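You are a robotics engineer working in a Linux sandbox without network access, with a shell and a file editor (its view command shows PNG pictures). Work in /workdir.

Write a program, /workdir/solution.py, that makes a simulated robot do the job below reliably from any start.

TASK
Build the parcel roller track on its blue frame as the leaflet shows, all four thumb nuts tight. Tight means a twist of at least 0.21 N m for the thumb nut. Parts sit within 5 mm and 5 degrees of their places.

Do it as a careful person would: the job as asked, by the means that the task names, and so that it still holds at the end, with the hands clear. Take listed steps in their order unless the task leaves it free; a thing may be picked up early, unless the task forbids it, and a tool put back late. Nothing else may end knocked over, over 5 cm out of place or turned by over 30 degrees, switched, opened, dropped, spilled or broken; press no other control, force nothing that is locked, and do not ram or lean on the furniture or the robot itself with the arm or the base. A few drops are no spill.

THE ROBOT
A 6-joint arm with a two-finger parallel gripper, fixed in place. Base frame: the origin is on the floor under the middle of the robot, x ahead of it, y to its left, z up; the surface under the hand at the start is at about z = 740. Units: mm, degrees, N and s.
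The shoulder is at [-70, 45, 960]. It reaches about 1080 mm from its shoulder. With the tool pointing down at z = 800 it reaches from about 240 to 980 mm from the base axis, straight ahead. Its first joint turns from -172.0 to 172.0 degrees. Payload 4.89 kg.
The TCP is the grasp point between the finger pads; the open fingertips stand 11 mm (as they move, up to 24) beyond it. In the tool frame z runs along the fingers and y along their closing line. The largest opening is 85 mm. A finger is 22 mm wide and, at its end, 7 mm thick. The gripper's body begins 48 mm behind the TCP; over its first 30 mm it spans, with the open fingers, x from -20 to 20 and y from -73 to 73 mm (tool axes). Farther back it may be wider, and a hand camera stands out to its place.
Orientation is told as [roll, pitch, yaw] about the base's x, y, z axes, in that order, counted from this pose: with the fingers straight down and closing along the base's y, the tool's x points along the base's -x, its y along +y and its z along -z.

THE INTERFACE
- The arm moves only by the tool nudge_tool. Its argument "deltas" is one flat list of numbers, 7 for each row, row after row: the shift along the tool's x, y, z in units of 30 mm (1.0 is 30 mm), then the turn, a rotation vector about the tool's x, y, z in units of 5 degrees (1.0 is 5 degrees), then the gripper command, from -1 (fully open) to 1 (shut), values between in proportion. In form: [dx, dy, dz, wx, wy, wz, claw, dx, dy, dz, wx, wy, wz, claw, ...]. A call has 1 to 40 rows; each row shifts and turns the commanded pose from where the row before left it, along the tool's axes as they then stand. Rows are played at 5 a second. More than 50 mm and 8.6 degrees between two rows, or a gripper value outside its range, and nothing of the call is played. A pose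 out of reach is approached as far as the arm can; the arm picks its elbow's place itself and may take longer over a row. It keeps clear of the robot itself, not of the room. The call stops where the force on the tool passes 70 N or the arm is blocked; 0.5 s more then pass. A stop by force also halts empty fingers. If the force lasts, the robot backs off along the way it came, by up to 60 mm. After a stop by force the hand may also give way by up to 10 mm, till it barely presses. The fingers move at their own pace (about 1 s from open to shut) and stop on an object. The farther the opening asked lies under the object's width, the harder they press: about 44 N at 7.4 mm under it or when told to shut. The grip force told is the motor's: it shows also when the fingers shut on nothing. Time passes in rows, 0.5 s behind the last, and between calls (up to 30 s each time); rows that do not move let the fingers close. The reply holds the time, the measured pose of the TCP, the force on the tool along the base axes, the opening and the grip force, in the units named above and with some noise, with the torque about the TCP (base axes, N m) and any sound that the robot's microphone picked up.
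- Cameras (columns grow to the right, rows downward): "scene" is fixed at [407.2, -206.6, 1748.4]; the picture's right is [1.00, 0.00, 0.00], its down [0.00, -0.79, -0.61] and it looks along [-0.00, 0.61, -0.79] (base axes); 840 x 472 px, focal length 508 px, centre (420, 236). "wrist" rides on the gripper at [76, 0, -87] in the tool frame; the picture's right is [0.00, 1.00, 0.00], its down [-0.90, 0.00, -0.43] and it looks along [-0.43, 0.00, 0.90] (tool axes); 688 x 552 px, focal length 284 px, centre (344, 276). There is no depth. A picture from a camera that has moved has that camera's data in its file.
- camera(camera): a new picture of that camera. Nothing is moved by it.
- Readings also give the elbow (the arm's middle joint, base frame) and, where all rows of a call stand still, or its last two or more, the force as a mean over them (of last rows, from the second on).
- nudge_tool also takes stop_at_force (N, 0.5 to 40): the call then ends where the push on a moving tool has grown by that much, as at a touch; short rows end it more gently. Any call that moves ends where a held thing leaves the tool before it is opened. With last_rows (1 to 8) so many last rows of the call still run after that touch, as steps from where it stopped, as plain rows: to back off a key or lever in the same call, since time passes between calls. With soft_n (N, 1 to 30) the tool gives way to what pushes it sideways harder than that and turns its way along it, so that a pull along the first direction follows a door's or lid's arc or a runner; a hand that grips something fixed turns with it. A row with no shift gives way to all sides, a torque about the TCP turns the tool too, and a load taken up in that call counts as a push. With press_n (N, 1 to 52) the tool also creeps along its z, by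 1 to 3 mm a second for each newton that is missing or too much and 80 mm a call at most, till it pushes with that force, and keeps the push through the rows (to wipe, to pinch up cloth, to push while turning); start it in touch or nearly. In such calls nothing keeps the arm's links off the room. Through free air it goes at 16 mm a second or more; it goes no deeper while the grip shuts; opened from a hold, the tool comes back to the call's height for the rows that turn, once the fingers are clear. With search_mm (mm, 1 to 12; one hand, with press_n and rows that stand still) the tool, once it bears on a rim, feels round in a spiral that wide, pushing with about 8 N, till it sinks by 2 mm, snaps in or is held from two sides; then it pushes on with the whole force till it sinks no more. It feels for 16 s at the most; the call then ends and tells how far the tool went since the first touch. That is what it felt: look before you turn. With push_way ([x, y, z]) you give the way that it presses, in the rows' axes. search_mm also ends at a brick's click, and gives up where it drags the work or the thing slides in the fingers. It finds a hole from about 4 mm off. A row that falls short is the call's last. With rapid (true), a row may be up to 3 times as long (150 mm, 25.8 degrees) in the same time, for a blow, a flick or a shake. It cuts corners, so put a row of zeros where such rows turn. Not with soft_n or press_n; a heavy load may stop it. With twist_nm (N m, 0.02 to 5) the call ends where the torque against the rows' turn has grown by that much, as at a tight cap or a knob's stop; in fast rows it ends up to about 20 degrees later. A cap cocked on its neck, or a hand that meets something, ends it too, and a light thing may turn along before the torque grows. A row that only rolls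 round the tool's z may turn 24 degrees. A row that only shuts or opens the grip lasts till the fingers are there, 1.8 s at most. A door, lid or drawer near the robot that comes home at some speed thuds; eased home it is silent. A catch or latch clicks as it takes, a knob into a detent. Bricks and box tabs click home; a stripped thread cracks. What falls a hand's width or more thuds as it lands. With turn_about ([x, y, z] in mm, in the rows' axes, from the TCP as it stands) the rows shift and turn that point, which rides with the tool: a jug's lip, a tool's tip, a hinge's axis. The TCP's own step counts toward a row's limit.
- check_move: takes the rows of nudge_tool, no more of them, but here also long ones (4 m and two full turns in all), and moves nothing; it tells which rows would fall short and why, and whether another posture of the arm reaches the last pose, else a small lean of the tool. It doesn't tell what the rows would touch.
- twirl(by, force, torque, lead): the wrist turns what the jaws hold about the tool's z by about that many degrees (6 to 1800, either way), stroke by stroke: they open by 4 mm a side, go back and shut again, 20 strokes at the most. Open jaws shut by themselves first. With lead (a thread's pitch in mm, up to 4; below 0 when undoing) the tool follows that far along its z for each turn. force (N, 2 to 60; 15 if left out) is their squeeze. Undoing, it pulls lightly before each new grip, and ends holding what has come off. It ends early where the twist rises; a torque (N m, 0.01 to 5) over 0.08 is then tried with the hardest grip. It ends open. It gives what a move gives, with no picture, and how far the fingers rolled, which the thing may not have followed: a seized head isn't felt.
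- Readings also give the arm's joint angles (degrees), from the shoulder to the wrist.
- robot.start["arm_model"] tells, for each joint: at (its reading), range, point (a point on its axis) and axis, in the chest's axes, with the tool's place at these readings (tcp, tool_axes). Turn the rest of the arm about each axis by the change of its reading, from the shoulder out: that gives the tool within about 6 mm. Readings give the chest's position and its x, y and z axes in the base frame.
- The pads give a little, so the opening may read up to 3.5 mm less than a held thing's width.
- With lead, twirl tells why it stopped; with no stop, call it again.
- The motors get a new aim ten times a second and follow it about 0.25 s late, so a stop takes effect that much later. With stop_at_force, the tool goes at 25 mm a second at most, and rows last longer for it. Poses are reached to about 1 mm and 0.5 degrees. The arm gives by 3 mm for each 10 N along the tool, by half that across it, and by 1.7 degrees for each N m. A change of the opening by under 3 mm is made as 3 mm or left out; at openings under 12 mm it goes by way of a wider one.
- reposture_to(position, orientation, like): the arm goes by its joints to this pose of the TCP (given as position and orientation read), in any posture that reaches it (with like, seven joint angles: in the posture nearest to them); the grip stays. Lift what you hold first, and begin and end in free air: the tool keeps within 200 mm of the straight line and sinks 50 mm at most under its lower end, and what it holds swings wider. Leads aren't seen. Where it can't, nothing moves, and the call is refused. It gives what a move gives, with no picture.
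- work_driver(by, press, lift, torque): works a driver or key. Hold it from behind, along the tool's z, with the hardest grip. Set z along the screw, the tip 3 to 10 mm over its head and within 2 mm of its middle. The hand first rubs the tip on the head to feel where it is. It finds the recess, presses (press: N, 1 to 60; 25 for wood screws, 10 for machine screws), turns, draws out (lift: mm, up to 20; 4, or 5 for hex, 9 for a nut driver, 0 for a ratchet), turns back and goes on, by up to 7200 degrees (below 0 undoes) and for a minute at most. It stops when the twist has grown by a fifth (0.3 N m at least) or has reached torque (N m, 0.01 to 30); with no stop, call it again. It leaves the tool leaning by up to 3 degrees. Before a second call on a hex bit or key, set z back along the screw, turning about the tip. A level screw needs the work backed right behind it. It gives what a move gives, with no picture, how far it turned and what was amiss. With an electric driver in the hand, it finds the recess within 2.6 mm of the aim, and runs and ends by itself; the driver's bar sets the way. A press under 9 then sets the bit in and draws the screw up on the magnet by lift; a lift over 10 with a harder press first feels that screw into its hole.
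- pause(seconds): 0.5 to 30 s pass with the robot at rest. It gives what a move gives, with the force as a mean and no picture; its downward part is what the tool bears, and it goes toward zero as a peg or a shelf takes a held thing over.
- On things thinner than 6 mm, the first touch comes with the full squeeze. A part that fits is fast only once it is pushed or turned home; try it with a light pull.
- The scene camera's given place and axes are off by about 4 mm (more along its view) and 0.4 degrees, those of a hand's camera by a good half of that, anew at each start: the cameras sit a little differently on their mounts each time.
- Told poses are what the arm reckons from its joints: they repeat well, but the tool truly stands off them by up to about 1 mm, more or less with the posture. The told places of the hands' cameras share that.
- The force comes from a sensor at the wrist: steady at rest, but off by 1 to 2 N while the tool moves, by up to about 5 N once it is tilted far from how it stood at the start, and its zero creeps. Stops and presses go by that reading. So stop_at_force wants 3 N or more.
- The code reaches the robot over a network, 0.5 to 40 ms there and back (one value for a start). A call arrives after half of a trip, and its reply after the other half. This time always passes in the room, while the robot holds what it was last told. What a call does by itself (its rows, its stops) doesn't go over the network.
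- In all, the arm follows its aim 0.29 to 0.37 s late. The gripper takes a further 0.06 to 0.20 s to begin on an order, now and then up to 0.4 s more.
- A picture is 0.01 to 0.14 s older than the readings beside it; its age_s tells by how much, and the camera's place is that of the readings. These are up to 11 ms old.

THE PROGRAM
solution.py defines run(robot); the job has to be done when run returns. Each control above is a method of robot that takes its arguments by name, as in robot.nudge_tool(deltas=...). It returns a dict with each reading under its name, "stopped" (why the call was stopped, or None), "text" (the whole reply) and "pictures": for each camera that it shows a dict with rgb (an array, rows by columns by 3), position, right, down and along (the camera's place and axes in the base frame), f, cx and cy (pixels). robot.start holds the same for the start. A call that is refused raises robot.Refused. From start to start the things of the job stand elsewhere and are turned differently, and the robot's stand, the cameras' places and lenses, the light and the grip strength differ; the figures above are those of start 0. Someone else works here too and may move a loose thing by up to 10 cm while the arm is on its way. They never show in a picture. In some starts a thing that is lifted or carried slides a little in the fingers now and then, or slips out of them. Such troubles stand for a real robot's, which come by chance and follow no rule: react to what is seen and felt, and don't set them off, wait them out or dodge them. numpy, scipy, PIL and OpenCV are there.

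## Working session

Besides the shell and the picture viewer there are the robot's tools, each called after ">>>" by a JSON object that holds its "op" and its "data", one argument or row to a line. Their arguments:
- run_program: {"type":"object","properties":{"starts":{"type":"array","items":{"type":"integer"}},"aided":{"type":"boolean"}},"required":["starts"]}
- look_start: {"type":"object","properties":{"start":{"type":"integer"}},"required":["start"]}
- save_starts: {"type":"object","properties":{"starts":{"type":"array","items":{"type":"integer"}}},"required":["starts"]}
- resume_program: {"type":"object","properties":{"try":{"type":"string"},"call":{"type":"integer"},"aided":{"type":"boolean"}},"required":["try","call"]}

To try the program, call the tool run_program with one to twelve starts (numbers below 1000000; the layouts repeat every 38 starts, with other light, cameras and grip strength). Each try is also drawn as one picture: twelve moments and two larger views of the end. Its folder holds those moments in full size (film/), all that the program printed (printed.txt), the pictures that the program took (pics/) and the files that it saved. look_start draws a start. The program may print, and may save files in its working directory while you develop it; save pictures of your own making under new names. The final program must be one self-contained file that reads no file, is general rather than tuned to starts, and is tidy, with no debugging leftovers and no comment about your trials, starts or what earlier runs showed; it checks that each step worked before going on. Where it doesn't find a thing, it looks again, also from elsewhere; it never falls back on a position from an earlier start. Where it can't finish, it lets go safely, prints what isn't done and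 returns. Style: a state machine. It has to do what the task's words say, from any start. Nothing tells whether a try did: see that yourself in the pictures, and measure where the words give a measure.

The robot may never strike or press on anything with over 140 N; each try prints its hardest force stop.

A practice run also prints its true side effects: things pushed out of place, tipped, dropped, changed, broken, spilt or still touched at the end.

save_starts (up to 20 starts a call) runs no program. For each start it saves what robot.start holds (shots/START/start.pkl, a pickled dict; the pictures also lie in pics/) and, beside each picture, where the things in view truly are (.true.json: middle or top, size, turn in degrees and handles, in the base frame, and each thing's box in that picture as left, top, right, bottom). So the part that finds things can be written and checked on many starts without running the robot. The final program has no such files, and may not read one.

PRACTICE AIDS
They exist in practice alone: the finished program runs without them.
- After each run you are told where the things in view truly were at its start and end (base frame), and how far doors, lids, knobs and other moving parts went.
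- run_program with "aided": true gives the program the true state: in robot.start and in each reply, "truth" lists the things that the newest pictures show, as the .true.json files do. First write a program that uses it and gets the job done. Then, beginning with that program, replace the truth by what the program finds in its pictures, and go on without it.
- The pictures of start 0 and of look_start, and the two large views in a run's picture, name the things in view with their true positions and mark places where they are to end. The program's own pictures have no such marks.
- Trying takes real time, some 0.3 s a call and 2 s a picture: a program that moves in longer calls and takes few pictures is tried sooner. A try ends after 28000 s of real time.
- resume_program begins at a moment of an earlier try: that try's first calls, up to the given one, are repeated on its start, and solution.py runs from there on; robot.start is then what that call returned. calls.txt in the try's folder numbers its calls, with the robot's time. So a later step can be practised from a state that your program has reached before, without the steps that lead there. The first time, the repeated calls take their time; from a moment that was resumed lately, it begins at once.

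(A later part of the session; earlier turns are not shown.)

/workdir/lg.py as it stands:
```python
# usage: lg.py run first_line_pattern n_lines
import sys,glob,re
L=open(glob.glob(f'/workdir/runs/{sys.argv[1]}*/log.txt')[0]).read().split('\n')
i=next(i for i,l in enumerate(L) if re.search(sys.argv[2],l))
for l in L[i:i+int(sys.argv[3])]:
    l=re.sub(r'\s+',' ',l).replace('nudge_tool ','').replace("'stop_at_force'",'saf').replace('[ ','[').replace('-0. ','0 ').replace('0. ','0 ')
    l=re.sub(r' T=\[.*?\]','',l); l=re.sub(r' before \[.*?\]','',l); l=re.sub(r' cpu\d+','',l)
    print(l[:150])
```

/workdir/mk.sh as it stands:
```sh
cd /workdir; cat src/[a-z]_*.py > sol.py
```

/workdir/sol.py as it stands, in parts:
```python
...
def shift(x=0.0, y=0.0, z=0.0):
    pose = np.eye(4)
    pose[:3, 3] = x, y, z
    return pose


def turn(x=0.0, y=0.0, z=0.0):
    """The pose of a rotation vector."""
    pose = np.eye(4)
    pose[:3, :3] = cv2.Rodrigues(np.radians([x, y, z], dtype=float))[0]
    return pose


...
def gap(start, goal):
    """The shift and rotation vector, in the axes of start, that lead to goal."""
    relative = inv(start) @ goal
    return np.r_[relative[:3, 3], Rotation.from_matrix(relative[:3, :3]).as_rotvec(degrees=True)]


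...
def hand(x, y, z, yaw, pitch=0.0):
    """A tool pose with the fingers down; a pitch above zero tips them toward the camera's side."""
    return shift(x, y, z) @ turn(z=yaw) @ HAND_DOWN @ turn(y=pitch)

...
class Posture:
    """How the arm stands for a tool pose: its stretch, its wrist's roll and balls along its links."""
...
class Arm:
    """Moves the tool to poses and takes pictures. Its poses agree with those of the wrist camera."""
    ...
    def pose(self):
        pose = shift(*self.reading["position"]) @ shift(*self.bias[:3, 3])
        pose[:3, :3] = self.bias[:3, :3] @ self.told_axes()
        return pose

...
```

View /workdir/runs/022_start8/film.png

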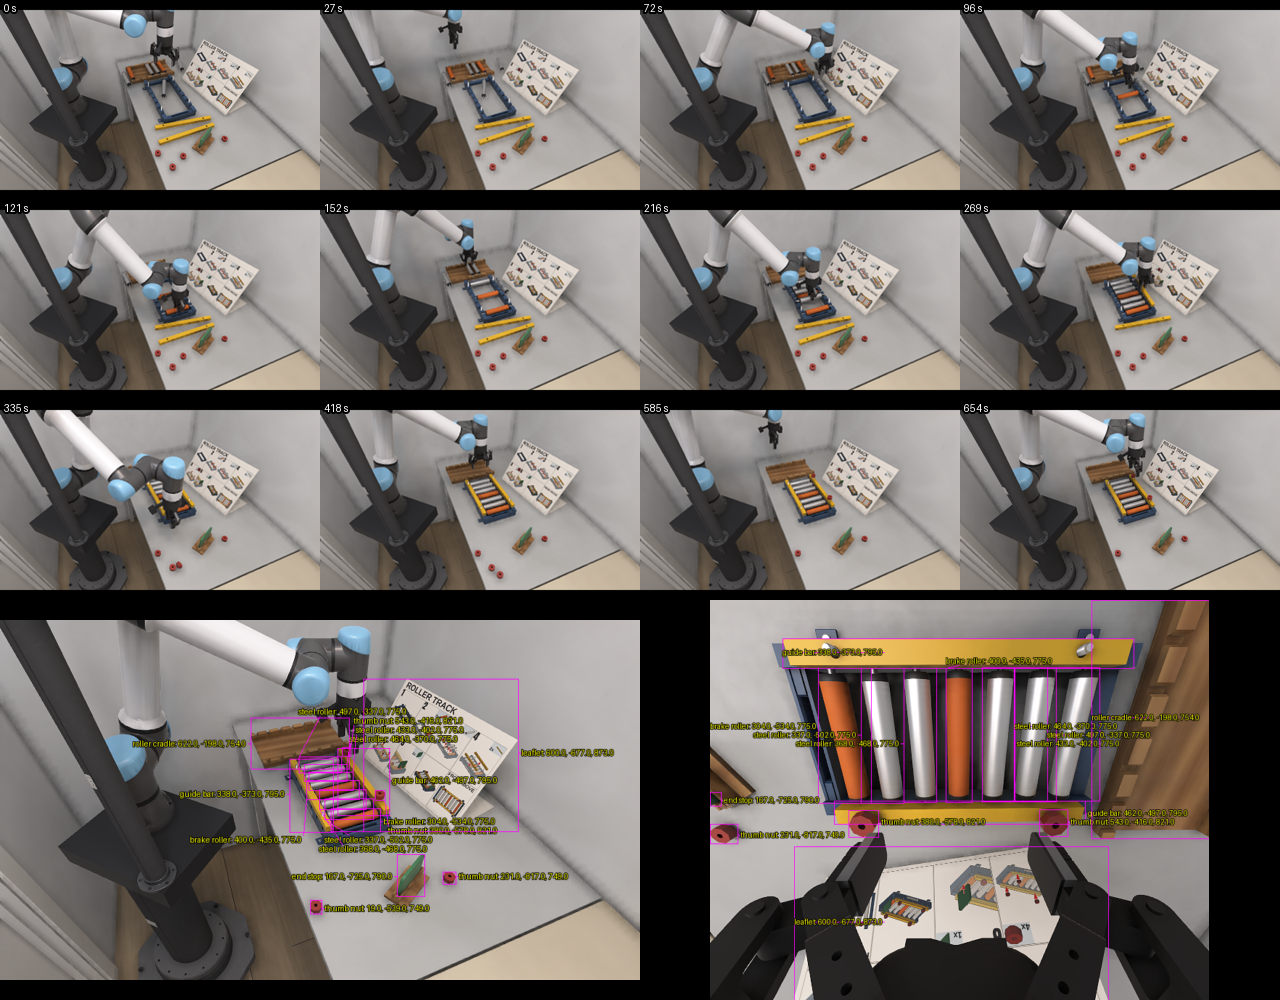

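```bash
cd /workdir && grep -h "out of reach" runs/0*/log.txt | cut -c1-520 | sed 's/F=.*w=//' | head -4; grep -c "out of reach" runs/0*/log.txt | grep -v ":0"; python3 lg.py 022 "#266 pic18" 14; cat runs/022*/calls.txt | sed -n '224,232p' | cut -c1-200; grep -h "joint\|elbow" start0/*.txt 2>/dev/null | head -3
```

```text
      #230 nudge_tool {'stop_at_force': 8} rows=15 z=839.9 38.7 out of reach, approached as far as the arm can: row 1 (row 1: the arm would meet the robot's body; short by 4.0 mm and 0.0 degrees)
      #269 nudge_tool {'stop_at_force': 4} rows=7 z=868.1 26.7 out of reach, approached as far as the arm can: row 2 (row 2: the arm would meet the robot's body; short by 4.0 mm and 0.0 degrees)
      #346 nudge_tool {'stop_at_force': 8} rows=15 z=837.9 40.8 out of reach, approached as far as the arm can: row 1 (row 1: the arm would meet the robot's body; short by 4.0 mm and 0.0 degrees) | stops so far: 1, the hardest at 74 N
      #378 nudge_tool {'stop_at_force': 8} rows=15 z=839.8 39.3 out of reach, approached as far as the arm can: row 1 (row 1: the arm would meet the robot's body; short by 5.0 mm and 0.0 degrees) | stops so far: 1, the hardest at 74 N
runs/022_start8/log.txt:6
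[394s #266 pic18] park thumb nut [433. -129. 14.]
 #269 {saf: 4} rows=7 z=868.1 F=[0.8, 0.2, -1.6] w=26.7 out of reach, approached as far as the arm can: row 2 (row 2: the arm would meet the robot's b
 feel touch=False left=105.0 after [-72.33 5.75 -76.15 -0.08 30.77 -0.04]
[401s #272 pic18] survey thumb nut [440 -100 10.]
 #273 {} rows=15 z=801.6 F=[-0.7, -1.5, 7.3] w=84.0 stops so far: 1, the hardest at 74 N | stopped in row 13: the force on the tool passed its limit a
survey: the arm stopped on its way: stopped in row 13: the force on the tool passed its limit at 74 N (the readings are from after the stop); the comm
[405s #273 pic18] recover thumb nut [440 -100 10.]
[406s #274 pic18] survey thumb nut [440 -100 10.]
 review thumb nut [0 0 0 0 0 0.] agree 0.00 0.00/62
 fallen thumb nut [475. -143. 9.] 148 up [0 0 1.] agree 0.95
[437s #296 pic29] choose thumb nut [440 -100 10.]
[437s #296 pic29] approach thumb nut [475. -143. 9.]
 follow thumb nut True [-0.16 0.23 0 0 0 -1.63] agree 0.94/62
 follow thumb nut True [0.35 0.28 0.01 0 0 0.37] agree 0.98/62
224 334.9 s nudge_tool
225 336.4 s nudge_tool
226 336.4 s camera
227 338.0 s nudge_tool
228 338.0 s camera
229 339.1 s nudge_tool
230 340.0 s nudge_tool
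231 341.0 s nudge_tool
232 342.5 s nudge_tool
```

```bash
cd /workdir && cp solution.py /tmp/dev_prev.py; sh mk.sh; cat sol.py > solution.py; cat >> solution.py <<'EOF'

def run(robot):
    arm = Arm(robot)
    print(robot.start['pictures']['scene']['position'], arm.pose[:3, 3].round())
    def check(poses):
        deltas = []
        for a, b in zip([arm.aim, *poses], poses):
            deltas += [*gap(a, b) / (30, 30, 30, 5, 5, 5), -1]
        return robot.check_move(deltas=[float(v) for v in deltas])
    first = True
    for bearing in (-115, -105, -95, -85, -75, -65, 65, 75, 85, 95, 105):
        row = ''
        for radius in (380, 460, 540, 620, 700, 780, 860, 940):
            tool = turn(z=bearing) @ hand(radius, 0, 765, 0)
            mid = [turn(z=np.degrees(np.arctan2(*arm.aim[1::-1, 3])) * (1 - f) + bearing * f) @ hand(560, 0, 1000, 0) for f in (0, .33, .66, 1)]
            r = check([*mid, shift(z=120) @ tool, tool])
            t = r['text']
            if first or ('body' in t and not globals().get('shown')):
                print({k: v for k, v in r.items() if k != 'pictures'}); first = False
                if 'body' in t: globals()['shown'] = 1
            row += ' B' if 'body' in t else ' x' if 'short' in t and 'would fall short' in t else ' .'
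        print(bearing, row)
EOF
```

```text
(no output)
```

>>> {"op": "run_program", "data": {
  "starts": [8]
}}

```text
start 8: the program ran to its end; ended at 0 s after 88 calls; force stops 0; side effects: none; picture: runs/023_start8/film.png
truly, at the start (base frame, mm): steel roller middle [802.0, -379.0, 754.0], turned 121.0 degrees; steel roller middle [462.0, -91.0, 754.0], turned 138.0 degrees; steel roller middle [622.0, -198.0, 763.0], turned -45.0 degrees; brake roller middle [690.0, -266.0, 763.0], turned -45.0 degrees; steel roller middle [472.0, -379.0, 759.0], turned 110.0 degrees; steel roller middle [656.0, -232.0, 763.0], turned -45.0 degrees; brake roller middle [521.0, -97.0, 763.0], turned -45.0 degrees; guide bar middle [247.0, -591.0, 750.0], turned 127.0 degrees; guide bar middle [187.0, -633.0, 750.0], turned -45.0 degrees; end stop middle [167.0, -725.0, 790.0], turned -107.0 degrees; thumb nut middle [-17.0, -628.0, 749.0], turned 124.0 degrees; thumb nut middle [231.0, -817.0, 749.0], turned -169.0 degrees; thumb nut middle [53.0, -654.0, 749.0], turned 162.0 degrees; thumb nut middle [19.0, -539.0, 749.0], turned 98.0 degrees; leaflet middle [600.0, -677.0, 873.0], turned -124.0 degrees
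truly, at the end (base frame, mm): steel roller middle [802.0, -379.0, 754.0], turned 121.0 degrees; steel roller middle [462.0, -91.0, 754.0], turned 138.0 degrees; steel roller middle [622.0, -198.0, 763.0], turned -45.0 degrees; brake roller middle [690.0, -266.0, 763.0], turned -45.0 degrees; steel roller middle [472.0, -379.0, 759.0], turned 110.0 degrees; steel roller middle [656.0, -232.0, 763.0], turned -45.0 degrees; brake roller middle [521.0, -97.0, 763.0], turned -45.0 degrees; guide bar middle [247.0, -591.0, 750.0], turned 127.0 degrees; guide bar middle [187.0, -633.0, 750.0], turned -45.0 degrees; end stop middle [167.0, -725.0, 790.0], turned -107.0 degrees; thumb nut middle [-17.0, -628.0, 749.0], turned 124.0 degrees; thumb nut middle [231.0, -817.0, 749.0], turned -169.0 degrees; thumb nut middle [53.0, -654.0, 749.0], turned 162.0 degrees; thumb nut middle [19.0, -539.0, 749.0], turned 98.0 degrees; leaflet middle [600.0, -677.0, 873.0], turned -124.0 degrees
[-382.2 -723.1 1519.9] [ 352. -426. 1032.]
{'stopped': None, 'text': "would fall short: row 4, 5, 6 (row 4: the arm would meet the robot's body; short by 199.0 mm and 21.0 degrees; no clear posture reaches the last pose from here)", 'would fall short': "row 4, 5, 6 (row 4: the arm would meet the robot's body; short by 199.0 mm and 21.0 degrees; no clear posture reaches the last pose from here)"}
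-115  B B B B B B B B
-105  B B B B B B B B
-95  B B B B B B B B
-85  B B . . . . . x
-75  . . . . . . . x
-65  . . . . . . . x
65  . . . . . . . x
75  . . . . . . . x
85  . . . . . . . x
95  . . . . . . . x
105  . . . . . . . x
```

```bash
cd /workdir && cat sol.py > solution.py; cat >> solution.py <<'EOF'

def run(robot):
    arm = Arm(robot)
    def check(poses):
        deltas = []
        for a, b in zip([arm.aim, *poses], poses):
            deltas += [*gap(a, b) / (30, 30, 30, 5, 5, 5), -1]
        return robot.check_move(deltas=[float(v) for v in deltas])
    b0 = np.degrees(np.arctan2(*arm.aim[1::-1, 3]))
    for sign in (-1, 1):
      for z, pitch in (765, 0), (850, 0), (970, 0), (765, 30):
        row = []
        for radius in (380, 480, 600, 720, 840):
            lo, hi = 60, 175
            for _ in range(8):
                bearing = sign * (lo + hi) / 2
                tool = turn(z=bearing) @ hand(radius, 0, z, 0, pitch)
                mid = [turn(z=b0 * (1 - f) + sign * 55 * f) @ hand(560, 0, 1000, 0) for f in (0, .33, .66, 1)]
                mid += [turn(z=sign * 55 * (1 - f) + bearing * f) @ hand(radius, 0, z, 0, pitch) for f in (0, .25, .5, .75)]
                t = check([*mid, tool])['text']
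                if 'body' in t or 'row' in t.split('(')[0]: hi = abs(bearing)
                else: lo = abs(bearing)
            p = Posture(turn(z=sign * lo) @ hand(radius, 0, z, 0, pitch))
            row.append(f'{sign * lo:.0f}/{p.swing:.1f}/{p.span:.0f}')
        print(z, pitch, *row)
    print(t)
EOF
```

```text
(no output)
```

>>> {"op": "run_program", "data": {
  "starts": [8,10]
}}

```text
start 8: the program ran to its end; ended at 1 s after 320 calls; force stops 0; side effects: none; picture: runs/024_start8/film.png
truly, at the start (base frame, mm): steel roller middle [802.0, -379.0, 754.0], turned 121.0 degrees; steel roller middle [462.0, -91.0, 754.0], turned 138.0 degrees; steel roller middle [622.0, -198.0, 763.0], turned -45.0 degrees; brake roller middle [690.0, -266.0, 763.0], turned -45.0 degrees; steel roller middle [472.0, -379.0, 759.0], turned 110.0 degrees; steel roller middle [656.0, -232.0, 763.0], turned -45.0 degrees; brake roller middle [521.0, -97.0, 763.0], turned -45.0 degrees; guide bar middle [247.0, -591.0, 750.0], turned 127.0 degrees; guide bar middle [187.0, -633.0, 750.0], turned -45.0 degrees; end stop middle [167.0, -725.0, 790.0], turned -107.0 degrees; thumb nut middle [-17.0, -628.0, 749.0], turned 124.0 degrees; thumb nut middle [231.0, -817.0, 749.0], turned -169.0 degrees; thumb nut middle [53.0, -654.0, 749.0], turned 162.0 degrees; thumb nut middle [19.0, -539.0, 749.0], turned 98.0 degrees; leaflet middle [600.0, -677.0, 873.0], turned -124.0 degrees
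truly, at the end (base frame, mm): steel roller middle [802.0, -379.0, 754.0], turned 121.0 degrees; steel roller middle [462.0, -91.0, 754.0], turned 138.0 degrees; steel roller middle [622.0, -198.0, 763.0], turned -45.0 degrees; brake roller middle [690.0, -266.0, 763.0], turned -45.0 degrees; steel roller middle [472.0, -379.0, 759.0], turned 110.0 degrees; steel roller middle [656.0, -232.0, 763.0], turned -45.0 degrees; brake roller middle [521.0, -97.0, 763.0], turned -45.0 degrees; guide bar middle [247.0, -591.0, 750.0], turned 127.0 degrees; guide bar middle [187.0, -633.0, 750.0], turned -45.0 degrees; end stop middle [167.0, -725.0, 790.0], turned -107.0 degrees; thumb nut middle [-17.0, -628.0, 749.0], turned 124.0 degrees; thumb nut middle [231.0, -817.0, 749.0], turned -169.0 degrees; thumb nut middle [53.0, -654.0, 749.0], turned 162.0 degrees; thumb nut middle [19.0, -539.0, 749.0], turned 98.0 degrees; leaflet middle [600.0, -677.0, 873.0], turned -124.0 degrees
765 0 -60/-90.7/232 -60/-83.8/336 -60/-78.7/459 -60/-75.5/581 -60/-73.2/702
850 0 -60/-90.7/263 -60/-83.8/358 -60/-78.7/475 -60/-75.5/594 -60/-73.2/713
970 0 -60/-90.7/339 -60/-83.8/417 -60/-78.7/521 -60/-75.5/631 -60/-73.2/744
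765 30 -60/-82.7/371 -60/-78.7/474 -60/-75.5/596 -60/-73.2/717 -60/-71.5/838
765 0 60/46.2/232 60/49.4/336 60/51.7/459 60/53.1/581 60/54.2/702
850 0 60/46.2/263 60/49.4/358 60/51.7/475 60/53.1/594 60/54.2/713
970 0 60/46.2/339 60/49.4/417 60/51.7/521 60/53.1/631 60/54.2/744
765 30 60/49.9/373 60/51.7/475 60/53.2/597 60/54.2/718 60/54.9/839
would fall short: row 5, 6, 7, 8, 9 (row 5: joint 3 at its end (1 is at the shoulder); short by 16.0 mm and 1.0 degrees; no clear posture reaches the last pose from here; it does with the tool turned by [28.0, 5.0, -11.0] degrees about the base axes)

start 10: the program ran to its end; ended at 7 s after 320 calls; force stops 0; side effects: none; picture: runs/024_start10/film.png
truly, at the start (base frame, mm): steel roller middle [314.0, 765.0, 759.0], turned -36.0 degrees; steel roller middle [114.0, 634.0, 763.0], turned 41.0 degrees; steel roller middle [160.0, 410.0, 754.0], turned -126.0 degrees; brake roller middle [264.0, 820.0, 759.0], turned 132.0 degrees; steel roller middle [150.0, 665.0, 763.0], turned 41.0 degrees; steel roller middle [298.0, 447.0, 754.0], turned -172.0 degrees; brake roller middle [78.0, 602.0, 763.0], turned 41.0 degrees; guide bar middle [542.0, 231.0, 750.0], turned 48.0 degrees; guide bar middle [562.0, 187.0, 750.0], turned 45.0 degrees; end stop middle [601.0, 124.0, 790.0], turned -50.0 degrees; thumb nut middle [376.0, 148.0, 749.0], turned 146.0 degrees; thumb nut middle [539.0, 12.0, 749.0], turned 145.0 degrees; thumb nut middle [675.0, 61.0, 749.0], turned -158.0 degrees; thumb nut middle [509.0, 61.0, 749.0], turned 41.0 degrees; leaflet middle [605.0, 602.0, 873.0], turned -51.0 degrees; slotted block middle [601.0, 124.0, 755.0], turned -50.0 degrees
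truly, at the end (base frame, mm): steel roller middle [314.0, 765.0, 759.0], turned -36.0 degrees; steel roller middle [114.0, 634.0, 763.0], turned 41.0 degrees; steel roller middle [160.0, 410.0, 754.0], turned -126.0 degrees; brake roller middle [264.0, 820.0, 759.0], turned 132.0 degrees; steel roller middle [150.0, 665.0, 763.0], turned 41.0 degrees; steel roller middle [298.0, 447.0, 754.0], turned -172.0 degrees; brake roller middle [78.0, 602.0, 763.0], turned 41.0 degrees; guide bar middle [542.0, 231.0, 750.0], turned 48.0 degrees; guide bar middle [562.0, 187.0, 750.0], turned 45.0 degrees; end stop middle [601.0, 124.0, 790.0], turned -50.0 degrees; thumb nut middle [376.0, 148.0, 749.0], turned 146.0 degrees; thumb nut middle [539.0, 12.0, 749.0], turned 145.0 degrees; thumb nut middle [675.0, 61.0, 749.0], turned -158.0 degrees; thumb nut middle [509.0, 61.0, 749.0], turned 41.0 degrees; leaflet middle [605.0, 602.0, 873.0], turned -51.0 degrees; slotted block middle [601.0, 124.0, 755.0], turned -50.0 degrees
765 0 -60/-90.7/232 -60/-83.8/336 -60/-78.7/459 -60/-75.5/581 -60/-73.2/702
850 0 -60/-90.7/263 -60/-83.8/358 -60/-78.7/475 -60/-75.5/594 -60/-73.2/713
970 0 -60/-90.7/339 -60/-83.8/417 -60/-78.7/521 -60/-75.5/631 -60/-73.2/744
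765 30 -60/-82.7/371 -60/-78.7/474 -60/-75.5/596 -60/-73.2/717 -60/-71.5/838
765 0 60/46.2/232 60/49.4/336 60/51.7/459 60/53.1/581 60/54.2/702
850 0 60/46.2/263 60/49.4/358 60/51.7/475 60/53.1/594 60/54.2/713
970 0 60/46.2/339 60/49.4/417 60/51.7/521 60/53.1/631 60/54.2/744
765 30 60/49.9/373 60/51.7/475 60/53.2/597 60/54.2/718 60/54.9/839
would fall short: row 5, 6, 7, 8, 9 (row 5: joint 3 at its end (1 is at the shoulder); short by 15.0 mm and 1.0 degrees; no clear posture reaches the last pose from here; it does with the tool turned by [28.0, 5.0, -11.0] degrees about the base axes)
```

```bash
cd /workdir; ls; wc -l src/*; cat src/a_geometry.py src/b_models.py
```

```text
arm0.py
ba.py
cal.pkl
core0.py
data.py
dev_extra.py
dev_tail.py
drop_extra.py
e1.py
e2.py
e3.py
e4.py
ed.py
exphead.py
first.py
lg.py
mk.sh
mkdev.py
o1.py
o2.py
o3.py
o4.py
o5.py
o6.py
o7.py
o8.py
pics
rough.pkl
rs.py
runs
sh.py
shots
slips.py
sol.py
solution.py
src
start0
t1.py
t10.py
t11.py
t12.py
t13.py
t14.py
t15.py
t16.py
t17.py
t18.py
t19.py
t2.py
t20.py
t21.py
t22.py
t23.py
t24.py
t25.py
t26.py
t27.py
t3.py
t4.py
t5.py
t6.py
t7.py
t8.py
t9.py
truth_dump.py
util.py
v
  120 src/a_geometry.py
  158 src/b_models.py
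  102 src/c_vision.py
  152 src/d_fit.py
  271 src/e_search.py
  209 src/f_plan.py
   94 src/g_arm.py
  137 src/h_bench.py
  364 src/i_job.py
 1607 total
"""Builds the parcel roller track that the leaflet shows.

The program is a state machine (see Job). It finds the bolted frame, calibrates the wrist camera
on it and maps the bench. Then it fetches the parts in the leaflet's order, measures how each sits
in the fingers, sets it in by feel and checks it. Units are mm, degrees, N and s; poses are 4 x 4
matrices in the base frame unless a name or a comment says otherwise.
"""
import itertools
from dataclasses import dataclass, replace
from functools import cached_property, lru_cache
from operator import attrgetter

import cv2
import numpy as np
from numpy.linalg import inv, norm
from scipy.spatial import ConvexHull
from scipy.spatial.transform import Rotation

# ------------------------------------------------------------------------------------ geometry


def shift(x=0.0, y=0.0, z=0.0):
    pose = np.eye(4)
    pose[:3, 3] = x, y, z
    return pose


def turn(x=0.0, y=0.0, z=0.0):
    """The pose of a rotation vector."""
    pose = np.eye(4)
    pose[:3, :3] = cv2.Rodrigues(np.radians([x, y, z], dtype=float))[0]
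    return pose


def step(delta):
    return shift(*delta[:3]) @ turn(*delta[3:6])


def gap(start, goal):
    """The shift and rotation vector, in the axes of start, that lead to goal."""
    relative = inv(start) @ goal
    return np.r_[relative[:3, 3], Rotation.from_matrix(relative[:3, :3]).as_rotvec(degrees=True)]


def apply(pose, points):
    return np.asarray(points, float) @ pose[:3, :3].T + pose[:3, 3]


def unit(vectors):
    return vectors / np.maximum(norm(vectors, axis=-1, keepdims=True), 1e-9)


def heading(pose):
    return np.degrees(np.arctan2(pose[1, 0], pose[0, 0]))


def wrap(angle, period=360.0):
    return (angle + period / 2) % period - period / 2


def circle(radius, corners, start=0.0):
    angles = np.radians(start + np.arange(corners) * 360 / corners)
    return radius * np.c_[np.cos(angles), np.sin(angles)]


class Solid:
    """A convex body, given by its corners."""

    def __init__(self, corners):
        self.corners = np.array(corners, float)
        self.hull = ConvexHull(self.corners)
        self.planes = np.unique(self.hull.equations.round(5), axis=0)

    @cached_property
    def edges(self):
        """Points along the edges, each with the normals of the two faces that meet there."""
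        rows, faces, normals = [], self.hull.simplices, self.hull.equations[:, :3]
        for i, neighbours in enumerate(self.hull.neighbors):
            for j in neighbours:
                if i < j and normals[i] @ normals[j] < 0.9999:
                    a, b = self.corners[np.intersect1d(faces[i], faces[j])]
                    count = max(1, round(norm(b - a) / 2.5))
                    rows += [(a + (b - a) * (k + 0.5) / count, normals[i], normals[j])
                             for k in range(count)]
        return np.array(rows).transpose(1, 0, 2)

    @cached_property
    def wire(self):
        return np.vstack([self.corners, self.edges[0][::3]])

    @cached_property
    def skin(self):
        """Points that cover the surface."""
        low, high = self.corners.min(0), self.corners.max(0)
        spacing = max(4.0, norm(high - low) / 55)
        axes = [np.linspace(a, b, int((b - a) / spacing) + 2) for a, b in zip(low, high)]
        grid = np.stack(np.meshgrid(*axes), -1).reshape(-1, 3)
        depth = self.distance(grid)
        return np.vstack([self.wire, grid[(depth < 0.1) & (depth > -0.7 * spacing)]])

    def distance(self, points):
        """How far points lie outside at least; below zero inside."""
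        return (points @ self.planes[:, :3].T + self.planes[:, 3]).max(1)

    def hides(self, eye, points):
        """Which points have this body, grown a little, between them and the eye."""
        normals, offsets = self.planes[:, :3], self.planes[:, 3] - 1.2
        near, far = normals @ eye + offsets, points @ normals.T + offsets
        crossing = near / np.where(near * far < 0, near - far, np.inf)
        enters = np.where(near > 0, np.where(far < 0, crossing, 2), 0).max(1)
        return enters < np.where((near < 0) & (far > 0), crossing, 1).min(1)


def prism(section, axis, low, high):
    return Solid([np.insert(point, axis, end) for point in np.array(section, float)
                  for end in (low, high)])


def box(xs, ys, zs):
    return Solid(list(itertools.product(xs, ys, zs)))

# ------------------------------------------------------------------------------------ the kit
# The frame's axes start on the bench under its middle; x runs toward the end stop's pocket.
# A part's axes start at its middle; the fingers close along its y and come down its z.

BENCH_Z = 740.0
SLOT_X = 46.0 * np.arange(-3, 4)
BRAKE_SLOTS = (3, 6)
RAIL_Y, RAIL_TOP, AXLE_Z = 88.0, 45.0, 35.0
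STUD_X, STUD_TOP = 115.0, 78.0
STUDS = [(x, y) for y in (RAIL_Y, -RAIL_Y) for x in (-STUD_X, STUD_X)]
TUBE_END, CAP_END, CAP_RADIUS = 68.0, 75.0, 12.5
POCKET_X, POCKET_TOP, POCKET_FLOOR = 174.5, 38.0, 12.0


@dataclass(eq=False)
class Shape:
    """Solids of one colour, the fittings on them, and bores (x, radius, z of the two mouths)."""
    name: str
    colour: str
    solids: list
    fittings: tuple = ()
    bores: tuple = ()

    @cached_property
    def bodies(self):
        return [*self.solids, *self.fittings]

    @cached_property
    def hull(self):
        return Solid(np.vstack([solid.corners for solid in self.bodies]))

    @cached_property
    def half(self):
        return abs(self.hull.corners).max(0)

    @cached_property
    def skin(self):
        return np.vstack([solid.skin for solid in self.bodies])


@dataclass(eq=False)
class Thing:
    shape: Shape
    pose: np.ndarray
    fallen: bool = False

    @property
    def place(self):
        return self.pose[:3, 3]

    @property
    def skin(self):
        return apply(self.pose, self.shape.skin)

    def distance(self, points):
        local = apply(inv(self.pose), points)
        return min(solid.distance(local).min() for solid in self.shape.bodies)

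    def hides(self, eye, points):
        eye, points = apply(inv(self.pose), eye), apply(inv(self.pose), points)
        hidden = self.shape.hull.hides(eye, points)
        if hidden.any():
            hidden = np.any([solid.hides(eye, points) for solid in self.shape.bodies], axis=0)
        return hidden


def frame_shape():
    solids = [box((-185, -164), (-78, 78), (0, 20)), box((164, 185), (-78, 78), (0, POCKET_TOP))]
    for side in (-1, 1):
        solids.append(box((-185, 185), (78 * side, 98 * side), (0, 31)))
        for a, b in zip([-185, *(SLOT_X + 4.5)], [*(SLOT_X - 4.5), 185]):
            tooth = [(a, 20), (b, 20), (b, 40.5), (a, 40.5),
                     (a + 2.7 * (a > -185), RAIL_TOP), (b - 2.7 * (b < 185), RAIL_TOP)]
            solids.append(prism(tooth, 1, 78 * side, 98 * side))
    return Shape("frame", "blue", solids)


def bolts_shape():
    studs = [prism(circle(4.2, 8) + stud, 2, RAIL_TOP, STUD_TOP) for stud in STUDS]
    lugs = [box((x - 12, x + 12), (y - 12, y + 12), (0, 8)) for x in (-150, 150) for y in (-110, 110)]
    return Shape("studs and lugs", "grey", studs + lugs)


def roller_shape(name, colour):
    return Shape(name, colour, [prism(circle(14, 32), 0, -TUBE_END, TUBE_END)],
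                 [prism(circle(13.5, 16), 0, -CAP_END, CAP_END), prism(circle(4, 8), 0, -95, 95)])


def stop_shape():
    outline = [corner + np.sign(corner) * (44, 36.5) for corner in circle(6, 12, 15)]
    return Shape("end stop", "green", [prism(outline, 1, -4, 4)])


FRAME = frame_shape()
BOLTS = bolts_shape()
BRAKE = roller_shape("brake roller", "orange")
STEEL = roller_shape("steel roller", "grey")
ROLLERS = (BRAKE, STEEL)
BAR = Shape("guide bar", "yellow", [box((-160, 160), (-10, 10), (-10, 10))],
            bores=[(-STUD_X, 4.8, 10), (STUD_X, 4.8, 10)])
NUT = Shape("thumb nut", "red", [prism(circle(14.6, 8, 22.5), 2, -4.5, 9), prism(circle(9.5, 16), 2, -9, -4)],
            bores=[(0, 4.25, 9)])
STOP = stop_shape()
PARTS = {BRAKE: 2, STEEL: 5, BAR: 2, NUT: 4, STOP: 1}
STOP_STAND = Shape("slotted block", "brown",
                   [box((-60, 60), (-30, 30), (0, 8)), box((-60, 60), (-11, 11), (0, 30))])
CRADLE = Shape("cradle", "brown", [box((-162, 162), (-98, 98), (0, 6)),
                                   box((-162, 162), (78, 98), (0, 28)),
                                   box((-162, 162), (-98, -78), (0, 28))])
LEAFLET = Shape("leaflet", "lit", [prism([(0, 2), (132, 265), (135, 263), (3, 0)], 0, -210, 210)],
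                [prism([(0, 0), (134, 265), (193, 0)], 0, -210, 210)])

BENCH_X, BENCH_FRONT, BENCH_BACK = 570.0, -220.0, 480.0
WALLS = Shape("walls", "grey", [box((-BENCH_X - 300, -BENCH_X), (-900, 900), (-100, 1000)),
                                box((-900, 900), (BENCH_BACK, BENCH_BACK + 300), (-100, 1000))])

# The leaflet's steps: each part with its seat on the frame.
SEATS = [
    *[(BRAKE, shift(SLOT_X[slot], 0, AXLE_Z) @ turn(z=90)) for slot in BRAKE_SLOTS],
    *[(STEEL, shift(x, 0, AXLE_Z) @ turn(z=90)) for slot, x in enumerate(SLOT_X) if slot not in BRAKE_SLOTS],
    *[(BAR, shift(0, y, RAIL_TOP + 10)) for y in (RAIL_Y, -RAIL_Y)],
    *[(NUT, shift(x, y, RAIL_TOP + 29)) for x, y in STUDS],
    (STOP, shift(POCKET_X, 0, POCKET_FLOOR + 42.5) @ turn(z=90)),
]

# ------------------------------------------------------------------------------------ the hand

WIDE_OPEN = 85.0
HAND_DOWN = np.diag([-1.0, 1.0, -1.0, 1.0])


def fingertip(opening):
    """How far the fingertips, which swing on links, stand beyond the TCP."""
    return np.sqrt(57.5 ** 2 - (opening / 2 - 5.7) ** 2) - 33.0


@lru_cache(maxsize=None)
def finger_solids(opening, behind=0):
    """Both fingers with their links in the tool's axes, drawn out backward by behind."""
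    a, tip = opening / 2, fingertip(opening)
    pieces = [(11, [(a, tip), (a + 7.5, tip), (a, tip - 38), (a + 7.5, tip - 38)]),
              (8, [(a + 7, tip - 7), (a + 12, tip - 22), (a + 13, tip - 38), (a + 7, tip - 38)]),
              (14, [(a + 1, tip - 38), (a + 14, tip - 38), (a + 14, tip - 52), (a + 1, tip - 52)]),
              (20, [(a + 1, tip - 48), (a + 14, tip - 48), (21, -78), (6, -78)]),
              (14, [(a + 12, tip - 44), (a + 32, tip - 44), (73, -66), (73, -78), (45, -78)])]
    return [prism([(side * y, z - back) for y, z in section for back in {0, behind}], 0, -half, half)
            for half, section in pieces for side in (-1, 1)]


PALM = [box((-20, 20), (-40, 40), (-80, -48)), prism(circle(46, 12), 2, -200, -62),
        box((35, 102), (-22, 22), (-140, -72))]



def hand(x, y, z, yaw, pitch=0.0):
    """A tool pose with the fingers down; a pitch above zero tips them toward the camera's side."""
    return shift(x, y, z) @ turn(z=yaw) @ HAND_DOWN @ turn(y=pitch)
```

```bash
cd /workdir; cat src/f_plan.py src/g_arm.py
```

```text
# ------------------------------------------------------------------------------------ planning

SHOULDER = np.array([60.0, 0.0, 960.0])
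UP = np.array([0.0, 0.0, 1.0])
TRAVEL_Z = BENCH_Z + 103
LOOK_BACK = 125.0


class Posture:
    """How the arm stands for a tool pose: its stretch, its wrist's roll and balls along its links."""

    def __init__(self, tool):
        along = tool[:3, 2]
        wrist = tool[:3, 3] - 242 * along - SHOULDER
        self.radius = norm(wrist[:2])
        swing = np.arctan2(wrist[1], wrist[0]) - np.arcsin(min(1, 134 / self.radius))
        left = np.array([-np.sin(swing), np.cos(swing), 0])
        ahead = unit(np.cross(along, left))
        forearm = wrist - 134 * left - 100 * ahead
        self.swing, self.span = np.degrees(swing), norm(forearm)
        self.roll = np.degrees(np.arctan2(tool[:3, 1] @ ahead, -tool[:3, 0] @ ahead))
        self.balls = SHOULDER + [wrist + 60 * along, wrist, wrist - 100 * ahead, forearm + 67 * left,
                                 forearm, 0.9 * forearm + 15 * UP]
        self.sound = (self.span < 803 and self.radius > 255 and abs(self.roll) < 165
                      and self.balls[1:, 2].min() > BENCH_Z + 140)


def path(start, goal, pace, swing=8.4):
    """Poses along a straight line, turning the way round that the wrist allows."""
    first, last = Posture(start), Posture(goal)
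    wanted = (last.swing - first.swing) - (last.roll - first.roll)
    yaw = wanted + wrap(heading(goal @ turn(z=90)) - heading(start @ turn(z=90)) - wanted)
    tilt = gap(start, turn(z=-yaw) @ goal)[3:]
    line = goal[:3, 3] - start[:3, 3]
    count = int(max(norm(line) / pace, (abs(yaw) + norm(tilt)) / swing)) + 1
    poses = [turn(z=yaw * part) @ start @ turn(*tilt * part) for part in np.arange(1, count + 1) / count]
    for k, pose in enumerate(poses, 1):
        pose[:3, 3] = start[:3, 3] + line * k / count
    return poses


@lru_cache(maxsize=None)
def hand_wire(opening):
    return np.vstack([solid.wire for solid in finger_solids(opening) + PALM])


def headroom(tool, points, things):
    """The room between the tall things and the arm, with points that ride on the tool."""
    points, balls = apply(tool, points), Posture(tool).balls
    return min(min(thing.distance(points), thing.distance(balls) - 56)
               for thing in things if thing.shape in (LEAFLET, WALLS))


def finger_room(tool, opening, obstacles, behind=0):
    """The room between the hand, on its way in along its axis, and a cloud of obstacle points."""
    points = apply(inv(tool), obstacles)
    points = points[(abs(points[:, :2] - (30, 0)) < 90).all(1) & (points[:, 2] < 36)]
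    room = 12.0
    for solid in finger_solids(opening, behind) + PALM:
        near = ((points > solid.corners.min(0) - room) & (points < solid.corners.max(0) + room)).all(1)
        room = solid.distance(points[near]).min(initial=room)
    return room


def raised(tool, points):
    """The tool's pose lifted, if need be, till points that ride on it pass over the low things."""
    return shift(z=max(0, TRAVEL_Z - apply(tool, points)[:, 2].min())) @ tool


def route(start, goal, points, things, frame):
    """Waypoints that keep clear of the leaflet: the straight way, or one bent toward the robot."""
    def drawn_in(tool):
        return shift(*-frame[:3, 1] * np.clip(apply(inv(frame), tool[:3, 3])[1] + 20, 0, None)) @ tool

    def room(waypoints):
        poses = [pose for a, b in zip([start, *waypoints], waypoints) for pose in path(a, b, 35, 15)]
        return min(15, *(headroom(pose, points, things) for pose in poses))

    first, last = raised(start, points), raised(goal, points)
    best, most = None, -np.inf
    for middle in [], [drawn_in(first)], [drawn_in(last)], [drawn_in(first), drawn_in(last)]:
        waypoints = [first, *middle, last, goal]
        if (free := room(waypoints)) > most + 1:
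            best, most = waypoints, free
        if most >= 15:
            break
    return best if most > 0 else None


def width(shape):
    return {BAR: 20, NUT: 27, STOP: 8}.get(shape, 28)


def setting_down(shape, in_hand):
    """How a held part is let go so that it comes to rest upright, or a quarter turn nearer to that.

    Returns the tool's attitude, the part's attitude at rest, and the quarter turns still lacking.
    """
    most_tilt, topples = (58, 34) if shape is BAR else (45, 25)
    angle = np.degrees(np.arccos(np.clip(-in_hand[2, 2], -1, 1)))
    axis = unit(np.cross(UP, in_hand[:3, 2]))
    quarters = max(0, int(np.ceil((angle - most_tilt - topples) / 90)))
    angle -= 90 * quarters
    rest = HAND_DOWN @ turn(*axis * angle) @ shift(*-in_hand[:3, 3]) @ in_hand
    return HAND_DOWN @ turn(*axis * np.clip(angle, -most_tilt, most_tilt)), rest, quarters


@dataclass
class Grasp:
    """A way to hold a part: spin turns the part onto itself, and tool is the tool's pose on it then."""
    spin: np.ndarray
    tool: np.ndarray
    opening: int
    cost: float
    fit_for_seat: bool

    def on(self, part):
        return part.pose @ self.spin @ self.tool


def holds(shape):
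    """Rows of (offset from the middle, roll, pitch, how far the fingertips reach past the middle)."""
    pitches = 0, -10, 10, -20, 20, -30, 30
    if shape in ROLLERS:
        return [*itertools.product((0, -15, 15, -30, 30, -45, 45, -56, 56), (0,), pitches, (8, 5, 3)),
                *itertools.product((0, -30, 30, -56, 56), (0,), (0, -20, 20), (0, -3))]
    if shape is BAR:
        return [*itertools.product((18, 35, 55, 75, 100), (0,), pitches, (3, 0)),
                *itertools.product((0, 25, 50, 75, 100), (-90, 90), (0,), (-4,))]
    if shape is NUT:
        return [*itertools.product((0, -4, -8), (0,), pitches, (5, 1)),
                *itertools.product((0,), (0,), [sign * a for a in range(45, 181, 15) for sign in (1, -1)], (5, 1))]
    return [*itertools.product((0, -20, 20), (0,), pitches, (-12, -22))]


@lru_cache(maxsize=None)
def grasps(shape):
    """The ways to hold a shape, each with a cost for how awkward it is."""
    spins = [turn(z=yaw) for yaw in range(0, 360, 45 if shape is NUT else 180)]
    if shape in ROLLERS or shape is BAR:
        rolls = (0, 180) if shape is BAR else (0, -8, 8, -16, 16, -22, 22, -30, 30, -38, 38)
        spins = [spin @ turn(x=roll) for spin in spins for roll in rolls]
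    margins = {BAR: (12, 6), NUT: (12, 6), STOP: (22, 12)}.get(shape, (10, 6))
    found, best_depth = [], holds(shape)[0][3]
    for offset, roll, pitch, depth in holds(shape):
        tool = (shift(-offset) @ turn(x=roll) @ HAND_DOWN @ turn(y=pitch)
                @ shift(z=depth - fingertip(width(shape))))
        cost = ((offset / (2.4 if shape is NUT else 15)) ** 2 + min(abs(pitch) / 20, 2) ** 2
                + 0.6 * (best_depth - depth) + 40 * setting_down(shape, inv(tool))[2])
        exact = {NUT: pitch == offset == 0, BAR: offset < 60 and abs(pitch + roll) <= 20, STOP: True}.get(shape, depth > 0)
        found += [Grasp(spin, tool, width(shape) + margin, cost + 1.5 * margins.index(margin), exact)
                  for spin in spins for margin in margins]
    return found


def ranked_grasps(part):
    """The grasps that come from above, as (cost, grasp), the easiest first."""
    tips = lru_cache(None)(lambda opening: np.vstack([solid.corners for size in (opening, width(part.shape))
                                                      for solid in finger_solids(size)[:2]]))
    ranked = []
    for grasp in grasps(part.shape):
        tool = grasp.on(part)
        tilt = np.degrees(np.arccos(np.clip(-tool[2, 2], -1, 1)))
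        if tilt < 50 and apply(tool, tips(grasp.opening))[:, 2].min() > BENCH_Z + 2:
            ranked.append((grasp.cost + (tilt / 11) ** 2, grasp))
    return sorted(ranked, key=lambda entry: entry[0])


def cloud(things, centre):
    """Points on the things round a place."""
    points = np.vstack([thing.skin for thing in things if thing.shape is not WALLS])
    return points[norm(points[:, :2] - centre[:2], axis=1) < 240]


def grasp_room(tool, opening, things, obstacles):
    """The least room that the hand has on its way to a grasp; below zero if the arm can't make it."""
    back = tool @ shift(z=-LOOK_BACK)
    stations = tool, shift(z=35) @ tool, back, shift(z=35) @ back
    if not all(Posture(station).sound for station in stations):
        return -np.inf
    room = finger_room(tool, opening, obstacles, 60)
    if room > 0:
        room = min(room, *(headroom(station, hand_wire(opening), things) / 3 for station in stations))
    return room


def seatings(shape, in_hand, seat):
    """The tool poses that bring a held part to its seat."""
    poses = [seat @ turn(z=yaw) @ inv(in_hand) for yaw in range(0, 360, 45 if shape is NUT else 180)]
    return [pose for pose in poses if Posture(pose).sound and Posture(shift(z=110) @ pose).sound]


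def choose_grasp(part, things, now, suits=lambda grasp: True, begun=None):
    """The easiest grasp that has room and suits, or None, with its cost. One already begun is favoured."""
    obstacles, roll = cloud(things, part.place), Posture(now).roll
    best, least = None, np.inf
    for cost, grasp in ranked_grasps(part):
        if cost > least:
            break
        room = grasp_room(grasp.on(part), grasp.opening, things, obstacles)
        if room > 0.3:
            posture = Posture(grasp.on(part))
            cost += (1.5 * max(0, 4 - room) ** 2 + abs(posture.roll - roll) / 200
                     + max(0, posture.span - 780) / 12 + 5 * (begun is not None and grasp is not begun))
            if cost < least and suits(grasp):
                best, least = grasp, cost
    return best, least


# ------------------------------------------------------------------------------------ the arm


class Mishap(Exception):
    """A step didn't go as planned; the job takes stock and tries again."""


class Arm:
    """Moves the tool to poses and takes pictures. Its poses agree with those of the wrist camera."""

    def __init__(self, robot):
        self.robot, self.reading = robot, robot.start
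        self.bias = np.eye(4)
        self.white, self.mount = bench_white(robot.start["pictures"]["wrist"]), np.eye(4)
        self.claw = -1.0
        self.view_of(robot.start["pictures"]["wrist"])
        self.aim = self.pose

    @property
    def pose(self):
        pose = shift(*self.reading["position"]) @ shift(*self.bias[:3, 3])
        pose[:3, :3] = self.bias[:3, :3] @ self.told_axes()
        return pose

    def told_axes(self):
        turned = Rotation.from_euler("xyz", self.reading["orientation"], degrees=True).as_matrix()
        return turned @ HAND_DOWN[:3, :3]

    @property
    def opening(self):
        return self.reading["grip_width"]

    def view_of(self, picture):
        view = View(picture, self.white, self.mount, self.opening)
        self.bias[:3, 3] += 0.5 * (view.tool[:3, 3] - self.pose[:3, 3])
        self.bias[:3, :3] = view.tool[:3, :3] @ self.told_axes().T
        return view

    def look(self, balance=False):
        picture = self.robot.camera(camera="wrist")["pictures"]["wrist"]
        if balance:
            self.white = bench_white(picture)
        return self.view_of(picture)

    def play(self, poses, **options):
        """Sends poses as rows. Returns why the robot stopped short, or None."""
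        for first in range(0, len(poses), 40):
            chunk, deltas = poses[first:first + 40], []
            for before, after in zip([self.aim, *chunk], chunk):
                deltas += [*gap(before, after) / (30, 30, 30, 5, 5, 5), self.claw]
            self.reading = self.robot.nudge_tool(deltas=[float(value) for value in deltas], **options)
            self.aim = chunk[-1]
            if self.reading["stopped"]:
                self.aim = self.pose
                return self.reading["stopped"]
        return None

    def move(self, *waypoints, pace=45.0, rest=2):
        """Goes through free air."""
        poses = [self.aim]
        for waypoint in waypoints:
            if abs(gap(poses[-1], waypoint)).max() > 0.01:
                poses += path(poses[-1], waypoint, pace)
        if stopped := self.play(poses[1:] + poses[-1:] * rest):
            raise Mishap(f"the arm stopped on its way: {stopped}")
        if rest:
            error = gap(self.aim, self.pose)
            self.aim = self.aim @ step(error * (1 if norm(error[:3]) > 1.5 or norm(error[3:]) > 0.7 else 0.2))

    def feel(self, goal, force, pace=5.0):
        """Goes straight toward a pose till it touches something. Returns whether it did."""
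        start, line = self.aim, goal[:3, 3] - self.aim[:3, 3]
        stopped = self.play(path(start, goal, pace), stop_at_force=force)
        if stopped and "as much as was asked" not in stopped:
            raise Mishap(f"the arm stopped on its way: {stopped}")
        if stopped:
            self.aim = shift(*unit(line) * (unit(line) @ (self.pose - goal)[:3, 3])) @ goal
        return bool(stopped)

    def twirl(self, **options):
        """Turns what lies between the fingers. Returns why the robot stopped, or None."""
        self.reading = self.robot.twirl(**options)
        self.aim = self.pose
        self.set_claw(self.opening)
        return self.reading["stopped"]

    def set_claw(self, opening):
        self.claw = float(np.clip(1 - 2 * opening / WIDE_OPEN, -1, 1))

    def grip(self, opening):
        self.set_claw(opening)
        self.play([self.aim])
```

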